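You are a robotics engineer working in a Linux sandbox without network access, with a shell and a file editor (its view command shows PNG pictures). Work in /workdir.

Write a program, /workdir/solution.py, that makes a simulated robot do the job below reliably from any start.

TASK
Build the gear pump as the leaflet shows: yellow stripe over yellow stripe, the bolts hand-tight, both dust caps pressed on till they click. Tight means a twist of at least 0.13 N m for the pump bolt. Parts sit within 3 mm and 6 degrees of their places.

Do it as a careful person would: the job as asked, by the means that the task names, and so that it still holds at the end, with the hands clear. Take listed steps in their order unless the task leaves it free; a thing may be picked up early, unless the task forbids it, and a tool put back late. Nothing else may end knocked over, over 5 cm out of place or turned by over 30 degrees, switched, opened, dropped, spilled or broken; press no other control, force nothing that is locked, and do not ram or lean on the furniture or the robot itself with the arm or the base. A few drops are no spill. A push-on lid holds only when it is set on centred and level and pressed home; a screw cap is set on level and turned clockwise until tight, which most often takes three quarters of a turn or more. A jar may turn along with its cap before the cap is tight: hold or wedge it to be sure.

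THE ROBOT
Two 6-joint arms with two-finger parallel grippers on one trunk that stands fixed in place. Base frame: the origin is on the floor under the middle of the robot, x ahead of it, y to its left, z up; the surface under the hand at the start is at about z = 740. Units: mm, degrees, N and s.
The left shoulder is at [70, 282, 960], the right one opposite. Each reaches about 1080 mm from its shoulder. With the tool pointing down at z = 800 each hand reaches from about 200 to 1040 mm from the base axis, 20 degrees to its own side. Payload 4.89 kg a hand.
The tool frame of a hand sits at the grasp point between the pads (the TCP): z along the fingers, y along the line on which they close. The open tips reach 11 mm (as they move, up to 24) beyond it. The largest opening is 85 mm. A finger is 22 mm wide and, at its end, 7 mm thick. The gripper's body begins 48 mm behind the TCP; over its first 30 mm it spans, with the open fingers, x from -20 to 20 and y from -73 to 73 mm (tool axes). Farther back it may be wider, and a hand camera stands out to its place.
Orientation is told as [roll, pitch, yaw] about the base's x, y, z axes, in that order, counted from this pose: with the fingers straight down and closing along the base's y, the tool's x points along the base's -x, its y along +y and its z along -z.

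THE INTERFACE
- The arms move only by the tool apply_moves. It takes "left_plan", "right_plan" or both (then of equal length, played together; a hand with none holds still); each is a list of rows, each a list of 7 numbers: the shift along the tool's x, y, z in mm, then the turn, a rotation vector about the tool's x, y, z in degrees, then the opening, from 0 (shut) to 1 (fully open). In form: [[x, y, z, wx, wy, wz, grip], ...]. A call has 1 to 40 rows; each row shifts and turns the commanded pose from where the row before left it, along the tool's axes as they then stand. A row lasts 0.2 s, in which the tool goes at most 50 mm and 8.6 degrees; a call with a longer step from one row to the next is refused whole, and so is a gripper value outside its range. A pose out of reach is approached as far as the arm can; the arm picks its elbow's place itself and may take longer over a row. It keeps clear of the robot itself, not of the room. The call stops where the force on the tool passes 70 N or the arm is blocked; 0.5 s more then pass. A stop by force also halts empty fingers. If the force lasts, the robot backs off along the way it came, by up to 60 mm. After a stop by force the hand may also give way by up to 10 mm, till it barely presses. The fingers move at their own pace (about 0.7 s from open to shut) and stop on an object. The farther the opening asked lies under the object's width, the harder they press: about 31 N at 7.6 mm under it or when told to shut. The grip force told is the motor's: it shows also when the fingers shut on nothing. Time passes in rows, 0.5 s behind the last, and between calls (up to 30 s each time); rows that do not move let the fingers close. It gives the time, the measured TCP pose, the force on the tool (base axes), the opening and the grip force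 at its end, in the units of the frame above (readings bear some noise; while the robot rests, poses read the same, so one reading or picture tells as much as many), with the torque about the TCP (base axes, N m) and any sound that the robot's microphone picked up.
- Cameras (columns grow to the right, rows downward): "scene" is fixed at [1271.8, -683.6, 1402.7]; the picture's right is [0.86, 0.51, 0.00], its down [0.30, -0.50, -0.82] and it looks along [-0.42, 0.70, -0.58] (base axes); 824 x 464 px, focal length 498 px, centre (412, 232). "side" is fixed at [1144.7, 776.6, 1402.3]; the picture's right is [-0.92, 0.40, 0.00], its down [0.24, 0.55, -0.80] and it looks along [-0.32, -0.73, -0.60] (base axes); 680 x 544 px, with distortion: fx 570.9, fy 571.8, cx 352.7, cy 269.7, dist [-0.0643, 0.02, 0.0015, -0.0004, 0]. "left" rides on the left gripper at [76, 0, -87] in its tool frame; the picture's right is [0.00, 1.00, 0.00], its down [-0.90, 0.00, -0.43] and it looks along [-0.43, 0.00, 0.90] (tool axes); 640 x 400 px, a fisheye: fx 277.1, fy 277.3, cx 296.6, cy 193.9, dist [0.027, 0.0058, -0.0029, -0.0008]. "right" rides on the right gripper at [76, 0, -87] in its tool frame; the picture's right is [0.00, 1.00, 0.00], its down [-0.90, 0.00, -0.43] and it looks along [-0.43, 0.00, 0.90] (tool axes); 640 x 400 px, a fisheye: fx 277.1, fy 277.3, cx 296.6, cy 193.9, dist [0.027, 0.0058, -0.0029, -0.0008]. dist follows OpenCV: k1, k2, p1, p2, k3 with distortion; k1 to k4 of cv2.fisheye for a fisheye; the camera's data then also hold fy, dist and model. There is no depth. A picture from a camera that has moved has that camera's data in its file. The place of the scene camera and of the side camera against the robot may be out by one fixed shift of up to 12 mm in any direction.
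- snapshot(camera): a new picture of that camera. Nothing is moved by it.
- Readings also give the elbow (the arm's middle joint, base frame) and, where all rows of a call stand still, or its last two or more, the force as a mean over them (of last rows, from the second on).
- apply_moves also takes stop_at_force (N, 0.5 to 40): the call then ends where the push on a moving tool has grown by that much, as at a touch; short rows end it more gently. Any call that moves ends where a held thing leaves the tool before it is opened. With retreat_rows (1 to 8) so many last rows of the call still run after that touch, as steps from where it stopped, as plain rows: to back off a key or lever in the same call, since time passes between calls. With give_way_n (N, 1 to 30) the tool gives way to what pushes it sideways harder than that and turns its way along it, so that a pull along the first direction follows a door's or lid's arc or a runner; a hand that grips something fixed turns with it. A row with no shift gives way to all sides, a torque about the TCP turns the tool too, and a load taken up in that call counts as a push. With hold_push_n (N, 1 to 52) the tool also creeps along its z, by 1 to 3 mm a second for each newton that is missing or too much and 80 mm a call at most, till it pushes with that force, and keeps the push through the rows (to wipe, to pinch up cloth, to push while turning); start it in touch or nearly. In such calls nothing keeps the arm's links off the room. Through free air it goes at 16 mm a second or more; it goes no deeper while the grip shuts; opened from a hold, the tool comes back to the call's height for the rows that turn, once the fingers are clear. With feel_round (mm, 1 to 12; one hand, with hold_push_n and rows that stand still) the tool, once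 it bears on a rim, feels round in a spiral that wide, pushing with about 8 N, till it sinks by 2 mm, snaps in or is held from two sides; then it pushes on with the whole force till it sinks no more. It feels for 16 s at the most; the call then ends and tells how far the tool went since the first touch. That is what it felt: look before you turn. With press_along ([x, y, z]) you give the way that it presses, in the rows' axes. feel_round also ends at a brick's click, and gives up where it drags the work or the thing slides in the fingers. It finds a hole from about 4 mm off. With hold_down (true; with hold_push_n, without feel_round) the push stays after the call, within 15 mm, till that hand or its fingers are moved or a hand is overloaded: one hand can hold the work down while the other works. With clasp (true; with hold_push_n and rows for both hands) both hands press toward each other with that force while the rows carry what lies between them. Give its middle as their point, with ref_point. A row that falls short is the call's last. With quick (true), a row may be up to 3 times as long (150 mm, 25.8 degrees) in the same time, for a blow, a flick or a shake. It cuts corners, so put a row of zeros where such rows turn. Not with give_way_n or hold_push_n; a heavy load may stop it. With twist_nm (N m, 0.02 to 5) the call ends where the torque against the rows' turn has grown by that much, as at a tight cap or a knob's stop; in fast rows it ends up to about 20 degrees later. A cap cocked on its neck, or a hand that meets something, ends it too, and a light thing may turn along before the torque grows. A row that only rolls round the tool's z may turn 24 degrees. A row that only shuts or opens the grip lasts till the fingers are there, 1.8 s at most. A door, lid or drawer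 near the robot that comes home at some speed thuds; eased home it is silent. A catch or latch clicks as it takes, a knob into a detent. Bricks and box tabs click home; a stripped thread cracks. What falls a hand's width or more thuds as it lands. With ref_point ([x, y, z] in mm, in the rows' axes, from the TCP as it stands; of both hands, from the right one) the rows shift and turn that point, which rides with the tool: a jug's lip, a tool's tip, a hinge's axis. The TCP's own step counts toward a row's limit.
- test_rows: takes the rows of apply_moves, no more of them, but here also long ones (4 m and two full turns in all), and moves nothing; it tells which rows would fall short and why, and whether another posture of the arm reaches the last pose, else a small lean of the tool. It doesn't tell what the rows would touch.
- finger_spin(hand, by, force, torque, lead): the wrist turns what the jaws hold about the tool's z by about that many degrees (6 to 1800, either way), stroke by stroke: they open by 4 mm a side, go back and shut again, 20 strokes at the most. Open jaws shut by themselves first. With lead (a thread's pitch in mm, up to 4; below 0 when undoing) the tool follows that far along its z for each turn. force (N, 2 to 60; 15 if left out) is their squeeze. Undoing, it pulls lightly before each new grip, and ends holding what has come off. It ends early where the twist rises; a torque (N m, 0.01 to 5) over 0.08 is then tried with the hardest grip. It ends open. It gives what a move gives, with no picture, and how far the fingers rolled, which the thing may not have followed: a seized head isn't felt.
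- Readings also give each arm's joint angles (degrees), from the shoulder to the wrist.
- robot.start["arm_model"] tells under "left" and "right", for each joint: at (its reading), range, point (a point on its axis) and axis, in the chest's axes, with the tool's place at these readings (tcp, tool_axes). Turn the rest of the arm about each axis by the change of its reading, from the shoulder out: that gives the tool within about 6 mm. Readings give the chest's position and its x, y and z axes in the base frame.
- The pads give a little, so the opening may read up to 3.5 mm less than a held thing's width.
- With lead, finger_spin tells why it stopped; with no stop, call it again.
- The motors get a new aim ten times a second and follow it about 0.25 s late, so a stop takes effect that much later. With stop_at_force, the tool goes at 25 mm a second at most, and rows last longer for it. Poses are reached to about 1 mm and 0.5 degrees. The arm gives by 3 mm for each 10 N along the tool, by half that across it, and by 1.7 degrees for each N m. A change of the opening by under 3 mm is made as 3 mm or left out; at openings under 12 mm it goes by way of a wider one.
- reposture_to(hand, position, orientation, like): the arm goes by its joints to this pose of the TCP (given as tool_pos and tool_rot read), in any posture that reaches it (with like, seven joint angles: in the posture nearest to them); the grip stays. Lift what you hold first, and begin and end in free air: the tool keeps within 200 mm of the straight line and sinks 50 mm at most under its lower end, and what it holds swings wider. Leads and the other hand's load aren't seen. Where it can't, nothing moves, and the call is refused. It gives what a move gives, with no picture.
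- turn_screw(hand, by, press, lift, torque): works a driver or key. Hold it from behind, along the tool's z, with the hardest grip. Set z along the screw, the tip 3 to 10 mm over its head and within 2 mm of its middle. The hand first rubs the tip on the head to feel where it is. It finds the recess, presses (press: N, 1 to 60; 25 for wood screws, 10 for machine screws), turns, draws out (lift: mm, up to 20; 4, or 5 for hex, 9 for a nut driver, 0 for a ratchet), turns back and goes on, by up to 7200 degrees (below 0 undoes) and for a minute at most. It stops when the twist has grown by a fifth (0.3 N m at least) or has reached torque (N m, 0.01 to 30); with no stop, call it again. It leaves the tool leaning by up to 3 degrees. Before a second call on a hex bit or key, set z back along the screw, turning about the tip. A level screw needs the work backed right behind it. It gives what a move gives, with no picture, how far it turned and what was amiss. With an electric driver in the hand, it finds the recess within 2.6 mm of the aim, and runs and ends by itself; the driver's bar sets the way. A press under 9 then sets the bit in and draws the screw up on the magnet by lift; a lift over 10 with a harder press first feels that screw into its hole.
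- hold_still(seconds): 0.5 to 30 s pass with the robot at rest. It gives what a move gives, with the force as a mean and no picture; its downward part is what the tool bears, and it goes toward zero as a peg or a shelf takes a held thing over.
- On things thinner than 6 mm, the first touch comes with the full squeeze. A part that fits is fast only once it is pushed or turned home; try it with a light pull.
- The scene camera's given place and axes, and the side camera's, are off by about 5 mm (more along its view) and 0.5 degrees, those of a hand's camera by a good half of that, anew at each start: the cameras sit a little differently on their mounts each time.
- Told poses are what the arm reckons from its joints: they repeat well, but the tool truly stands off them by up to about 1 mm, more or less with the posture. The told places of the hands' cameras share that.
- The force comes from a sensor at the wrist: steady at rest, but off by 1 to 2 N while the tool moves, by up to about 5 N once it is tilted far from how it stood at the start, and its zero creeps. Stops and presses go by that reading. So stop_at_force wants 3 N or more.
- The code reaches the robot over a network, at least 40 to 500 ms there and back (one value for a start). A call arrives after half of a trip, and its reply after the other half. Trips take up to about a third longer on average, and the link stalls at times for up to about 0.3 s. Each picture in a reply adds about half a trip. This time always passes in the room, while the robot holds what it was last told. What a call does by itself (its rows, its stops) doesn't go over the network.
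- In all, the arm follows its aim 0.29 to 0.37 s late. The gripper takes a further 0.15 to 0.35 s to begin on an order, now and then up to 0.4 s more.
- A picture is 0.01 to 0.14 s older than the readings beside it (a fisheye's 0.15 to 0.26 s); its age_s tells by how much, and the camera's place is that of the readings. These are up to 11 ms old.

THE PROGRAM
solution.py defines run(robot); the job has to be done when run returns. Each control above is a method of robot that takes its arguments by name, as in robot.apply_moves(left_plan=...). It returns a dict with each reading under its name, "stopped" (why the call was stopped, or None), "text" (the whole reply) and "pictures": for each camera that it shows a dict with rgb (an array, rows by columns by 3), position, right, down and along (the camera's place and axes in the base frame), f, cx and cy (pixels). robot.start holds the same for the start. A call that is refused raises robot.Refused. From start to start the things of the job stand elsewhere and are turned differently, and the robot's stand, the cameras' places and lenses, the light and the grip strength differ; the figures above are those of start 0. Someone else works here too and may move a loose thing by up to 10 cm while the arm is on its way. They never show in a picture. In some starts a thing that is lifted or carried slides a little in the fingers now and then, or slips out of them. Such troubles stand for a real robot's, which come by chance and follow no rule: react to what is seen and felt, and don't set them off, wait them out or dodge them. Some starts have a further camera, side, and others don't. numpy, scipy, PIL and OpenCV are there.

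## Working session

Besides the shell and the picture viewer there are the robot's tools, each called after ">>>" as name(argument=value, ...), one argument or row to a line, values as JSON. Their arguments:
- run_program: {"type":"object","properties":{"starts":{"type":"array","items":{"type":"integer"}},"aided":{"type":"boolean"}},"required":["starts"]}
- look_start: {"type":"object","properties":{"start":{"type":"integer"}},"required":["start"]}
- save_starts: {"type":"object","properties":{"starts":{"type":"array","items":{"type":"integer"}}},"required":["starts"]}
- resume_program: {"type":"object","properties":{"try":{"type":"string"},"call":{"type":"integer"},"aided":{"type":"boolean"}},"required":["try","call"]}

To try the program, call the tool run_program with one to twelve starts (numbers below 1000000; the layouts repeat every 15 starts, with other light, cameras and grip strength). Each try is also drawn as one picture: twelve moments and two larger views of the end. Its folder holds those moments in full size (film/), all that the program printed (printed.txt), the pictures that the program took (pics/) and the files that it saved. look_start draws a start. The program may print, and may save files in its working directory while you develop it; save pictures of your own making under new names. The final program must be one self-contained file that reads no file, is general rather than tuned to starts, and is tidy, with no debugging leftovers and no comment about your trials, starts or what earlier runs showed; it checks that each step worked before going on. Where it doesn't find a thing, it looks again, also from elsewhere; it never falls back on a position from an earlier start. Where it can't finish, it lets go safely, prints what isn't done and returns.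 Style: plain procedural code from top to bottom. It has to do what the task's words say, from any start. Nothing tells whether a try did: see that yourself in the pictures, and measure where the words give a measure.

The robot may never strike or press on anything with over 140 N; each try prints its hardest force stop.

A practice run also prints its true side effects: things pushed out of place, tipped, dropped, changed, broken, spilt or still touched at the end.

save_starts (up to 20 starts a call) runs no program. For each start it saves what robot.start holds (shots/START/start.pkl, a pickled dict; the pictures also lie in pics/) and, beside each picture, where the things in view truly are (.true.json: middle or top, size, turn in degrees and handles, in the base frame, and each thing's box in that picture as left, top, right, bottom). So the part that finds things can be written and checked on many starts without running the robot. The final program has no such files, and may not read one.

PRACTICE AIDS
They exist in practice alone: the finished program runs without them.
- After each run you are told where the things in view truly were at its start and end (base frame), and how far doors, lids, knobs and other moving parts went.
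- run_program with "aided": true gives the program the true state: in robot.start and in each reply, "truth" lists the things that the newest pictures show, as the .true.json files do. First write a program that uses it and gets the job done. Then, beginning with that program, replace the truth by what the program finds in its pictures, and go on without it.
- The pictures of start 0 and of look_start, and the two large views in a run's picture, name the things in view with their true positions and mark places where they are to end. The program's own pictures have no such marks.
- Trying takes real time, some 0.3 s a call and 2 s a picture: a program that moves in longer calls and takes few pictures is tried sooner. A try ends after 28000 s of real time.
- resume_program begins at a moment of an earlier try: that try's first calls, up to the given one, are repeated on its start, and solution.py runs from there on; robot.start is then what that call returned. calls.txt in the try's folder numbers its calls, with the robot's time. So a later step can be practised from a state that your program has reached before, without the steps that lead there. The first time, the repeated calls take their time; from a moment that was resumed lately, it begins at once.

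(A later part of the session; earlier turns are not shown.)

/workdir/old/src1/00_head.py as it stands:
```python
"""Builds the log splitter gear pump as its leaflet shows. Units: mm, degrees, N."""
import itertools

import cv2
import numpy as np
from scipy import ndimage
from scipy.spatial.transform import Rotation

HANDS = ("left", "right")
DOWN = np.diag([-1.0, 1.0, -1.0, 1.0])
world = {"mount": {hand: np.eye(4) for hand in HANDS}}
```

```bash
cd /workdir; wc -l src/*.py; cat src/00_head.py src/05_kit.py src/10_geometry.py
```

```text
   23 src/00_head.py
   79 src/05_kit.py
  148 src/10_geometry.py
  147 src/15_arm.py
  142 src/20_motion.py
  163 src/30_camera.py
   98 src/35_finding.py
  231 src/40_survey.py
  222 src/50_grips.py
 1253 total
"""Builds the gear pump as its leaflet shows. Units: mm, degrees, N.

The hands' cameras map the bench and are calibrated on the pump's base. Each part is then
looked at closely, gripped, set down and gripped anew where reach asks for it, worked into
its place under a light push, and checked by touch.
"""
import itertools

import cv2
import numpy as np
from scipy import ndimage
from scipy.spatial.transform import Rotation

BENCH = 740.0
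SIDE = {"left": 1, "right": -1}
DOWN = np.diag([-1.0, 1.0, -1.0, 1.0])
UP = np.array([0.0, 0.0, 1.0])

world = {}


class Trouble(Exception):
    """Something that another attempt may get over."""


# ---------------------------------------------------------------- the kit

# Logarithms of red over green, blue over green and brightness, each relative to the bench mat.
COLOURS = {"mat": (0, 0, 0), "orange": (0.61, -0.2, 0), "slate": (0.08, 0.23, 0.2), "wood": (0.38, -0.2, 0.2),
           "bronze": (0.5, -0.62, 0.1), "steel": (0.16, 0.15, 0.5), "grey": (0.14, 0.17, 0.1),
           "black": (0.16, 0.15, -0.4), "yellow": (0.33, -0.8, 0.4),
           "red": (1.15, 0.06, 0), "blue": (-0.24, 0.72, 0)}


def slab(colour, size_x, size_y, low, high, corner=4.0, at=(0, 0), edged=True):
    """A box with rounded upright edges; edged says that its outline shows well in pictures."""
    return {"colour": colour, "middle": np.array([*at, (low + high) / 2]), "corner": corner, "edged": edged,
            "half": np.array([size_x, size_y, high - low]) / 2}


def rod(colour, diameter, low, high, at=(0, 0), edged=True):
    return slab(colour, diameter, diameter, low, high, diameter / 2, at, edged)


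def pair(x, radius):
    return [(-x, 0, radius), (x, 0, radius)]


BORE_X, DOWEL_X, PORT_Y = 15.5, 46.0, 15.0
BOLT_PLACES = [(-42, -19), (42, 19), (42, -19), (-42, 19)]
BOLT_HOLES = [(x, y, 5.6) for x, y in BOLT_PLACES]
STRIPE_X = -27.5
LEAFLET_ON_FOOT = ((0, -9, 137), (60, 0, 0))

# Each shape stands on z = 0 as in the finished pump; the holes go through its first piece.
PIECES = {
    "leaflet": [slab(None, 420, 305, -1.5, 1.5, 1)],
    "leaflet foot": [slab("no mat", 420, 190, 0, 6, 1)],
    "base": [slab("slate", 108, 58, 42, 62), slab("orange", 170, 100, 0, 6, 2, edged=False),
             slab(None, 14, 58, 6, 42, 1, (-46, 0), False), slab(None, 14, 58, 6, 42, 1, (46, 0), False),
             slab(None, 90, 10, 5, 6, 1, (0, -40), False), slab(None, 90, 10, 5, 6, 1, (0, 40), False)],
    "tall rack": [slab("wood", 190, 50, 0, 60)],
    "low rack": [slab("wood", 180, 40, 0, 45)],
    "plate stand": [slab(None, 96, 72, 0, 8.5)],
    "wear plate": [slab("bronze", 108, 58, 0, 8)],
    "housing": [slab("steel", 108, 58, 0, 22)],
    "cover": [slab("black", 108, 58, 0, 28), slab("yellow", 8, 17, 27, 28.2, 0.5, (STRIPE_X, -20.5)),
              rod(None, 15.5, 28, 42, (0, PORT_Y)), rod(None, 10.5, 28, 42, (0, -PORT_Y))],
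    "drive gear": [rod("grey", 12, 0, 100), rod("grey", 36, 56, 78, edged=False)],
    "idler gear": [rod("grey", 12, 0, 62), rod("grey", 36, 18, 40, edged=False)],
    "dowel": [rod("grey", 8, 0, 50)],
    "bushing": [rod("bronze", 20, 0, 20)],
    "bolt": [rod("steel", 10, 21, 65), rod("grey", 9, 0, 21), rod("steel", 20, 65, 67), rod("steel", 17, 67, 76)],
    "red cap": [rod("red", 18, 0, 18)],
    "blue cap": [rod("blue", 23, 0, 18)],
}
HOLES = {
    "base": pair(BORE_X, 10.3) + pair(DOWEL_X, 4.2) + BOLT_HOLES,
    "wear plate": pair(BORE_X, 10.7) + pair(DOWEL_X, 4.4) + BOLT_HOLES,
    "housing": pair(BORE_X, 18.7) + pair(DOWEL_X, 4.4) + BOLT_HOLES,
    "cover": BOLT_HOLES,
    "bushing": [(0, 0, 6.2)],
}
SHELVES = {"wear plate": 9, "idler gear": 42, "dowel": 34}
PLATES = ("wear plate", "housing", "cover")
COUNTS = {"wear plate": 1, "housing": 1, "cover": 1, "idler gear": 1, "drive gear": 1, "dowel": 2,
          "bushing": 4, "red cap": 1, "blue cap": 1, "bolt": 4}

# The leaflet's steps: the part, the place of its foot in the base's frame, and the height at which it first meets a guide.
STEPS = ([("bushing", (x, 0, 50), 62) for x in (-BORE_X, BORE_X)]
         + [("dowel", (x, 0, 50), 62) for x in (-DOWEL_X, DOWEL_X)]
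         + [("wear plate", (0, 0, 62), 100), ("idler gear", (BORE_X, 0, 52), 70), ("drive gear", (-BORE_X, 0, 14), 70),
            ("housing", (0, 0, 70), 114)]
         + [("bushing", (x, 0, 92), 114) for x in (-BORE_X, BORE_X)]
         + [("cover", (0, 0, 92.7), 114)]
         + [("bolt", (x, y, 62), 121) for x, y in BOLT_PLACES]
         + [("red cap", (0, -PORT_Y, 122), 135), ("blue cap", (0, PORT_Y, 122), 135)])
BOLT_TRAVEL = 6.0

# The width by which an upright part is held, and how far down it the fingertips may reach.
HOLDS = {"bushing": (20, 8), "dowel": (8, 30), "idler gear": (12, 44), "drive gear": (12, 82), "bolt": (18, 68.5),
         "red cap": (18, 6), "blue cap": (23, 6), "wear plate": (58, 1), "housing": (58, 4), "cover": (58, 8)}


# ---------------------------------------------------------------- poses and solids

def frame(position=(0, 0, 0), turn=(0, 0, 0)):
    """A 4 x 4 pose from a position and a rotation vector."""
    pose = np.eye(4)
    pose[:3, :3] = cv2.Rodrigues(np.radians(np.array(turn, float)))[0]
    pose[:3, 3] = position
    return pose


def flat(x, y, z, yaw=0.0):
    return frame((x, y, z), (0, 0, yaw))


def pointing(yaw, tilt):
    """The tool pointing down, its fingers swung by tilt away from its camera's side."""
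    return flat(0, 0, 0, yaw) @ frame(turn=(0, -tilt, 0)) @ DOWN


def inverse(pose):
    return np.linalg.inv(pose)


def carry(pose, points):
    return np.asarray(points, float) @ pose[:3, :3].T + pose[:3, 3]


def shifted(pose, shift):
    moved = pose.copy()
    moved[..., :3, 3] += shift
    return moved


def raised(pose, height):
    return shifted(pose, (0, 0, height))


def turned(pose, turn, about):
    """The pose after a turn, given in the base's axes, about a point."""
    return frame(about, turn) @ shifted(pose, -np.asarray(about))


def turn_of(pose):
    return np.degrees(Rotation.from_matrix(pose[..., :3, :3]).as_rotvec())


def yaw_of(pose):
    return np.degrees(np.arctan2(pose[1, 0], pose[0, 0]))


def length(vector):
    return np.sqrt(np.einsum("...i,...i", vector, vector))


def unit(vector):
    return vector / (length(vector)[..., None] + 1e-12)


def ring(radius, count, start=0.0):
    angles = np.radians(start + np.arange(count) * 360 / count)
    return radius * np.stack([np.cos(angles), np.sin(angles), 0 * angles], 1)


def gap(a, b):
    """Distance and angle between two poses."""
    return length(a[..., :3, 3] - b[..., :3, 3]), length(turn_of(inverse(a) @ b))


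def between(a, b, step, turn_step=7.0):
    """Poses along the straight way from a to b, without a and with b."""
    distance, angle = gap(a, b)
    count = int(max(1, np.ceil(distance / step), np.ceil(angle / turn_step)))
    turn, shift = turn_of(inverse(a) @ b), b[:3, 3] - a[:3, 3]
    return [shifted(a @ frame(turn=turn * share), shift * share) for share in np.arange(1, count + 1) / count]


def make_thing(kind, pose, pieces=None):
    pieces = pieces or PIECES[kind]
    low = np.min([piece["middle"] - piece["half"] for piece in pieces], 0)
    high = np.max([piece["middle"] + piece["half"] for piece in pieces], 0)
    return {"kind": kind, "pose": pose, "pieces": pieces, "fitted": False, "middle": (low + high) / 2,
            "corners": np.array(list(itertools.product(*zip(low, high))))}


def middle_of(thing):
    return carry(thing["pose"], thing["middle"])


def height_of(kind):
    return max(piece["middle"][2] + piece["half"][2] for piece in PIECES[kind])


def others(*things):
    return [thing for thing in world["things"] if not any(thing is one for one in things)]


def piece_distance(piece, points):
    over = abs(points - piece["middle"]) - piece["half"]
    x, y, z = over[..., 0] + piece["corner"], over[..., 1] + piece["corner"], over[..., 2]
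    side = np.hypot(np.maximum(x, 0), np.maximum(y, 0)) + np.minimum(np.maximum(x, y), 0) - piece["corner"]
    return np.hypot(np.maximum(side, 0), np.maximum(z, 0)) + np.minimum(np.maximum(side, z), 0)


def distance_to(things, points, far=90.0):
    """Each point's distance to the nearest of these things, below 0 inside."""
    nearest = np.full(points.shape[:-1], far)
    for thing in things:
        corners = carry(thing["pose"], thing["corners"])
        near = np.ones(nearest.shape, bool)
        for axis, (low, high) in enumerate(zip(corners.min(0) - far, corners.max(0) + far)):
            near &= (points[..., axis] > low) & (points[..., axis] < high)
        if near.any():
            local = carry(inverse(thing["pose"]), points[near])
            nearest[near] = np.min([nearest[near]] + [piece_distance(piece, local) for piece in thing["pieces"]], 0)
    return nearest


def rim_of(piece, spacing):
    """Points round a piece at the height of its middle, with the way outward at each."""
    corner, (x, y) = piece["corner"], piece["half"][:2] - piece["corner"]
    points, outward = [], []
    for quarter, centre in enumerate(np.array([(x, y, 0), (-x, y, 0), (-x, -y, 0), (x, -y, 0)])):
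        count = int(np.ceil(2.5 * corner / spacing))
        ways = ring(1, 4 * count, 45 / count)[quarter * count:(quarter + 1) * count]
        side, reach = ring(1, 4)[quarter], (y, x)[quarter % 2]
        steps = int(np.ceil(2 * reach / spacing))
        back = (np.arange(steps)[:, None] + 0.5) * 2 * reach / max(steps, 1) * np.cross(side, UP)
        points += [centre + corner * side + back, centre + corner * ways]
        outward += [np.tile(side, (len(back), 1)), ways]
    return piece["middle"] + np.vstack(points), np.vstack(outward)


def skin_of(kind):
    """Points on a part's sides, in its own frame."""
    rims = [(piece, rim_of(piece, 14)[0]) for piece in PIECES[kind]]
    return np.vstack([rim + share * piece["half"][2] * UP for piece, rim in rims
                      for share in np.linspace(-1, 1, 2 + int(piece["half"][2] / 8))])


def resting(kind, way):
    """How a thing rests on a level surface at z = 0."""
    if way == "lying" and kind == "bolt":
        return frame((-38, 0, 4.6), (0, 85.2, 0))
    if way == "lying":
        return frame((-height_of(kind) / 2, 0, max(piece["half"][0] for piece in PIECES[kind])), (0, 90, 0))
    return frame((0, 0, height_of(kind)), (180, 0, 0)) if way == "upside down" else np.eye(4)
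```

```bash
cd /workdir; cat src/15_arm.py src/20_motion.py
```

```text
# ---------------------------------------------------------------- the arms

UPPER_ARM, FOREARM, WRIST_ASIDE, WRIST_AHEAD, HAND_LENGTH = 425.0, 392.0, 134.0, 100.0, 242.0
CAMERA_PLACE = np.array([76.0, 0.0, -87.0])
JOINT_RANGES = np.array([(-120, 120), (-60, 108), (9, 160), (-20, 250), (18, 162), (-172, 172)], float)


def shoulder_of(hand):
    return np.array([60.0, 420.0 * SIDE[hand], 960.0])


def joints_for(hand, poses):
    """The six joint angles for each tool pose; not finite where the arm cannot take it."""
    side, x, z = SIDE[hand], poses[..., :3, 0], poses[..., :3, 2]
    hub = poses[..., :3, 3] - HAND_LENGTH * z - shoulder_of(hand)
    with np.errstate(invalid="ignore"):
        heading = np.arctan2(hub[..., 1], hub[..., 0]) + side * np.arcsin(WRIST_ASIDE / length(hub[..., :2]))
        ahead = np.stack([np.cos(heading), np.sin(heading), 0 * heading], -1)
        left = np.cross(UP, ahead)
        link = unit(np.cross(z, left))
        wrist = hub - WRIST_AHEAD * link
        out, up = (wrist * ahead).sum(-1), wrist[..., 2]
        elbow = np.arccos((out ** 2 + up ** 2 - UPPER_ARM ** 2 - FOREARM ** 2) / (2 * UPPER_ARM * FOREARM))
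        lift = np.arctan2(out, up) - np.arctan2(FOREARM * np.sin(elbow), UPPER_ARM + FOREARM * np.cos(elbow))
        pitch = lift + elbow + np.arctan2(link[..., 2], (link * ahead).sum(-1))
        swing = np.pi / 2 + side * np.arctan2((z * left).sum(-1), (z * np.cross(left, link)).sum(-1))
        roll = side * np.arctan2((np.cross(link, x) * z).sum(-1), -(link * x).sum(-1))
        joints = np.degrees(np.stack([-side * heading, lift, elbow, pitch, swing, roll], -1))
    return joints


def links_of(hand, joints):
    """The tool poses for these joint angles, and balls (x, y, z, radius) that enclose the arm."""
    side, angles = SIDE[hand], np.radians(joints)[..., None]
    heading, lift, elbow, pitch, swing, roll = np.moveaxis(angles, -2, 0)
    ahead = np.concatenate([np.cos(heading), -side * np.sin(heading), 0 * heading], -1)
    left = np.cross(UP, ahead)
    inward = -side * left
    bend = shoulder_of(hand) + UPPER_ARM * (ahead * np.sin(lift) + UP * np.cos(lift))
    wrist = bend + FOREARM * (ahead * np.sin(lift + elbow) + UP * np.cos(lift + elbow))
    link = ahead * np.cos(lift + elbow - pitch) - UP * np.sin(lift + elbow - pitch)
    hub = wrist + WRIST_ASIDE * inward + WRIST_AHEAD * link
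    z = np.cross(left, link) * np.sin(swing) + inward * np.cos(swing)
    x = side * np.cross(z, link) * np.sin(roll) - link * np.cos(roll)
    poses = np.zeros(z.shape[:-1] + (4, 4))
    poses[..., :3, :], poses[..., 3, 3] = np.stack([x, np.cross(z, x), z, hub + HAND_LENGTH * z], -1), 1
    tubes = [(shoulder_of(hand) + 138 * inward, bend + 138 * inward, 54, 12), (bend + 27 * inward, bend + 147 * inward, 58, 5),
             (bend + 7 * inward, wrist + 7 * inward, 42, 14), (wrist - 20 * inward, wrist + 120 * inward, 44, 5),
             (hub - 110 * link, hub + 10 * link, 44, 5), (hub - 20 * z, hub + 100 * z, 44, 5)]
    balls = [np.concatenate([a + (b - a) * share, radius + 0 * heading], -1)
             for a, b, radius, count in tubes for share in np.linspace(0, 1, count)]
    return poses, np.stack(balls, -2)


def tip_reach(width):
    """How far the fingertips stand beyond the TCP at this opening."""
    return float(np.interp(width, (0, 10, 21, 34, 47, 59, 72, 85), (24, 24.4, 24.1, 23.1, 21.6, 19.4, 15.9, 10.7)))


def finger_balls(width):
    """The finger on the +y side as balls in the tool's frame: the pad, and the links behind it."""
    y, z = width / 2, tip_reach(width)
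    crank = np.interp(width, (0, 58, 85), (56, 62, 62)), np.interp(width, (0, 85), (-64, -88))
    pad = [(x, y + out, z - back, 0) for x in np.linspace(-11, 11, 5)
           for out, back in ((0, 0), (7, 0), (0, 9), (14, 7), (0, 18), (15, 18), (0, 28), (17, 28), (0, 37))]
    links = [ball for x in (-1, 1) for ball in (
        (7 * x, y + 17, z - 40, 6.5), (9 * x, y + 25.5, z - 51, 7), (14 * x, y + 7.5, z - 44.5, 6),
        (9 * x, (y + 25.5 + crank[0]) / 2, (z - 51 + crank[1]) / 2, 8), (9 * x, *crank, 9))]
    return np.array(pad, float), np.array(links)


def hand_balls(width):
    finger = np.vstack(finger_balls(width))
    body = [(x, y, -60, 12) for x in (-8, 8) for y in (-25, 0, 25)]
    body += [(0, 0, -105, 42), (-41, 0, -100, 26), (48, 0, -108, 20), (72, 0, -96, 24), (90, 0, -96, 24)]
    return np.vstack([finger, finger * (1, -1, 1, 1), body])


def within_ranges(joints):
    return ((joints > JOINT_RANGES[:, 0]) & (joints < JOINT_RANGES[:, 1])).all(-1)


def room_at(hand, joints, balls, things):
    """The least distance of the arm and these tool balls to the bench and to each thing, for each row of joint angles."""
    poses, arm = links_of(hand, joints)
    centres = np.concatenate([arm[..., :3], balls[:, :3] @ poses[:, :3, :3].swapaxes(1, 2) + poses[:, None, :3, 3]], 1)
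    radii = np.concatenate([arm[0, :, 3], balls[:, 3]])
    low, high = centres - radii[:, None], centres + radii[:, None]
    room = np.full((1 + len(things), len(joints)), 40.0)
    room[0] = low[..., 2].min(1) - BENCH
    for row, thing in zip(room[1:], things):
        corners = carry(thing["pose"], thing["corners"])
        near = low[..., 2] < corners[:, 2].max() + 40
        near[near] = ((low[near] < corners.max(0) + 40) & (high[near] > corners.min(0) - 40)).all(1)
        which, ball = np.nonzero(near)
        np.minimum.at(row, which, distance_to([thing], centres[near], 110.0) - radii[ball])
    return room


def strain(hand, poses, width, things):
    """How awkward each tool pose is, by its nearness to things and to the joints' ends; infinite where it cannot be."""
    joints = joints_for(hand, poses)
    cost, able = np.full(len(poses), np.inf), within_ranges(joints)
    if able.any():
        joints = joints[able]
        room = room_at(hand, joints, hand_balls(width), things)
        nearness = (6 / (np.maximum(room[1:], 0) + 1) ** 1.3 * (room[1:] < 25)).sum(0)
        awkward = nearness + (14 / joints[:, 2]) ** 2 + 0.3 * (joints[:, 5] / 172) ** 4
        cost[able] = np.where(room.min(0) > 0.4, awkward, np.inf)
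    return cost


def chain(stops):
    """Joint angles in small steps through these stops."""
    pace = np.array([0.7, 0.7, 1.0, 2.0, 2.0, 4.0])
    legs = [np.linspace(a, b, 2 + int((abs(b - a) / pace).sum()))[1:] for a, b in zip(stops, stops[1:])]
    return np.vstack([stops[0]] + legs)


def find_route(hand, start, goal, balls, things):
    """Tool poses from start to goal that keep clear of everything, or None."""
    first, last = joints_for(hand, np.array([start, goal]))
    if not np.isfinite([first, last]).all():
        return None
    end_room = room_at(hand, np.array([first, last]), balls, things).min(0)
    lift, fold = np.array([0, -1, 0, -1, 0, 0]), np.array([0, -0.8, 1, 0.2, 0, 0])
    lifts = sorted(itertools.product((0, 3, 6, 10, 15, 22), repeat=2), key=sum)
    detours = [[first + a * lift, last + b * lift] for a, b in lifts]
    chance = np.random.default_rng(0)
    for _ in range(120):
        a, b, c = chance.uniform(0, (12, 12, 30))
        halfway = first + chance.uniform() * (last - first) + c * lift + chance.normal(0, 20) * fold
        halfway += chance.normal(0, (12, 0, 0, 10, 10, 30))
        detours.append([first + a * lift + chance.uniform(0, 12) * fold, halfway, last + b * lift + chance.uniform(0, 12) * fold])
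    for wanted, detour in itertools.product((22, 8), detours):
        joints = chain([first, *detour, last])
        ends = np.array([first, last])
        if ((joints < np.minimum(JOINT_RANGES[:, 0], ends.min(0))) | (joints > np.maximum(JOINT_RANGES[:, 1], ends.max(0)))).any():
            continue
        poses = links_of(hand, joints)[0]
        gone = np.r_[0, np.cumsum(length(np.diff(poses[:, :3, 3], axis=0)))]
        need = np.minimum(*(room - 1.5 + 0.25 * np.maximum(way - 50, 0) for room, way in zip(end_room, (gone, gone[-1] - gone))))
        if (room_at(hand, joints, balls, things).min(0) > np.minimum(need, wanted)).all():
            return poses
    return None


# ---------------------------------------------------------------- talking to the robot

def note(reply):
    world["reply"] = reply
    world["sounds"] += str(reply.get("heard", ""))
    return reply


def tool_pose(hand):
    reply = world["reply"]
    pose = frame(reply[hand + "_tool_pos"])
    pose[:3, :3] = Rotation.from_euler("xyz", reply[hand + "_tool_rot"], degrees=True).as_matrix()
    return pose @ DOWN


def opening(hand):
    return world["reply"][hand + "_width"]


def play(hand, poses, **options):
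    """Runs the commanded pose through these poses. Gives False where the robot stopped early."""
    for first in range(0, len(poses), 40):
        way = np.array([world["aim"][hand], *poses[first:first + 40]])
        steps = inverse(way[:-1]) @ way[1:]
        rows = np.c_[steps[:, :3, 3], turn_of(steps), np.full(len(steps), min(world["grip"][hand] / 85, 1))]
        reply = note(world["robot"].apply_moves(**{hand + "_plan": rows.tolist()}, **options))
        world["aim"][hand], reached = way[-1], tool_pose(hand)
        if reply["stopped"] or "hold_push_n" in options:
            line = unit(way[-1, :3, 3] - way[0, :3, 3])
            on_line = shifted(way[-1], line * ((reached - way[-1])[:3, 3] @ line))
            distance, angle = gap(on_line, reached)
            world["aim"][hand] = on_line if "stop_at_force" in options and distance < 1.5 and angle < 2 else reached
        if reply["stopped"]:
            return False
    return True


def take_up_drift(hand):
    """In free air: draws the reckoned commanded pose toward the measured one."""
    aim, reached = world["aim"][hand], tool_pose(hand)
    distance, angle = gap(aim, reached)
    share = 1.0 if distance > 1.5 or angle > 1.2 else 0.4
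    world["aim"][hand] = shifted(aim @ frame(turn=share * turn_of(inverse(aim) @ reached)), share * (reached - aim)[:3, 3])


def glide(hand, pose, step=15.0):
    """A straight move through free air."""
    if not play(hand, between(world["aim"][hand], pose, step)):
        raise Trouble("the arm was stopped on its way")
    take_up_drift(hand)


def feel(hand, pose, push, step=3.0):
    """A straight move that ends at a touch. Gives the distance that is left."""
    start = world["aim"][hand]
    play(hand, between(start, pose, step), stop_at_force=push)
    return (pose - tool_pose(hand))[:3, 3] @ unit((pose - start)[:3, 3])


def set_grip(hand, width):
    world["grip"][hand] = width
    play(hand, [world["aim"][hand]])


def obstacles(hand, *spared):
    """What this hand has to keep clear of, the other arm's resting place included."""
    idle_arm = make_thing("arm", flat(400, -530 * SIDE[hand], 1060), [slab(None, 700, 300, 0, 450)])
    return others(world["held"] and world["held"]["thing"], *spared) + [idle_arm]


def carried_balls(hand):
    """Balls that enclose the hand and what it holds."""
    held = world["held"]
    if not held:
        return np.vstack([hand_balls(opening(hand)), hand_balls(world["grip"][hand])])
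    skin = carry(held["pose"], skin_of(held["thing"]["kind"]))
    return np.vstack([hand_balls(opening(hand)), np.c_[skin, np.zeros(len(skin))]])


def travel(hand, goal):
    """Takes the hand to a pose round everything, slowly at both ends. The other arm makes room first."""
    if world["busy"] not in (None, hand):
        park(world["busy"])
    world["busy"] = hand
    route = find_route(hand, world["aim"][hand], goal, carried_balls(hand), obstacles(hand))
    if route is None:
        raise Trouble("no free way for the arm")
    distance, angle = gap(route[:-1], route[1:])
    gone = np.cumsum(distance)
    rows = np.cumsum(np.maximum(distance / np.minimum(36, 8 + 0.35 * np.minimum(gone, gone[-1] - gone)), angle / 7.5))
    chosen = [route[0]] + [route[1:][rows <= row][-1] for row in np.arange(1, rows[-1]) if rows[0] <= row] + [goal]
    if not play(hand, [pose for a, b in zip(chosen, chosen[1:]) for pose in between(a, b, 48, 8.4)]):
        raise Trouble("the arm was stopped on its way")
    take_up_drift(hand)
    distance, angle = gap(world["aim"][hand], goal)
    if distance > 15 or angle > 8:
        raise Trouble("the arm fell short")
    if distance > 1.5 or angle > 1.2:
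        glide(hand, goal)


def park(hand):
    travel(hand, flat(600, 520 * SIDE[hand], 1090) @ DOWN)
    world["busy"] = None


def easiest(hand, poses, width, extra=0.0):
    """The tool pose that is least awkward and near at hand, with its cost."""
    with np.errstate(invalid="ignore"):
        far = np.nan_to_num(abs(joints_for(hand, poses) - joints_for(hand, world["aim"][hand])).max(1))
    cost = strain(hand, poses, width, obstacles(hand)) + far / 400 + extra
    return poses[np.argmin(cost)], cost.min()


def look(hand):
    picture = world["robot"].snapshot(camera=hand)["pictures"][hand]
    return make_view(hand, picture, tool_pose(hand), opening(hand))


def slant_of(poses, point):
    """The tangent of the angle from the vertical under which the hand's camera sees a point given in the tool's frame."""
    ray = poses[..., :3, :3] @ (np.array(point) - CAMERA_PLACE)
    return length(ray[..., :2]) / np.maximum(-ray[..., 2], 1)


def viewpoint(hand, point, distance):
    """A tool pose for a steep look at a point, with its cost."""
    poses = np.array([shifted(pointing(yaw, tilt), point) @ frame((0, 0, -distance))
                      for yaw in range(0, 360, 15) for tilt in (-45, -35, -25, -12, 0, 15, 30)])
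    return easiest(hand, poses, world["grip"][hand], slant_of(poses, (0, 0, distance)) ** 2)


def look_at(point, distance, hands=SIDE):
    """A view of a point by whichever of these hands has the better one."""
    pose, cost, hand = min(((*viewpoint(hand, point, distance), hand) for hand in hands),
                           key=lambda choice: choice[1] + 0.3 * (choice[2] != world["busy"]))
    if not np.isfinite(cost):
        raise Trouble("no place to look from")
    travel(hand, pose)
    return look(hand)
```

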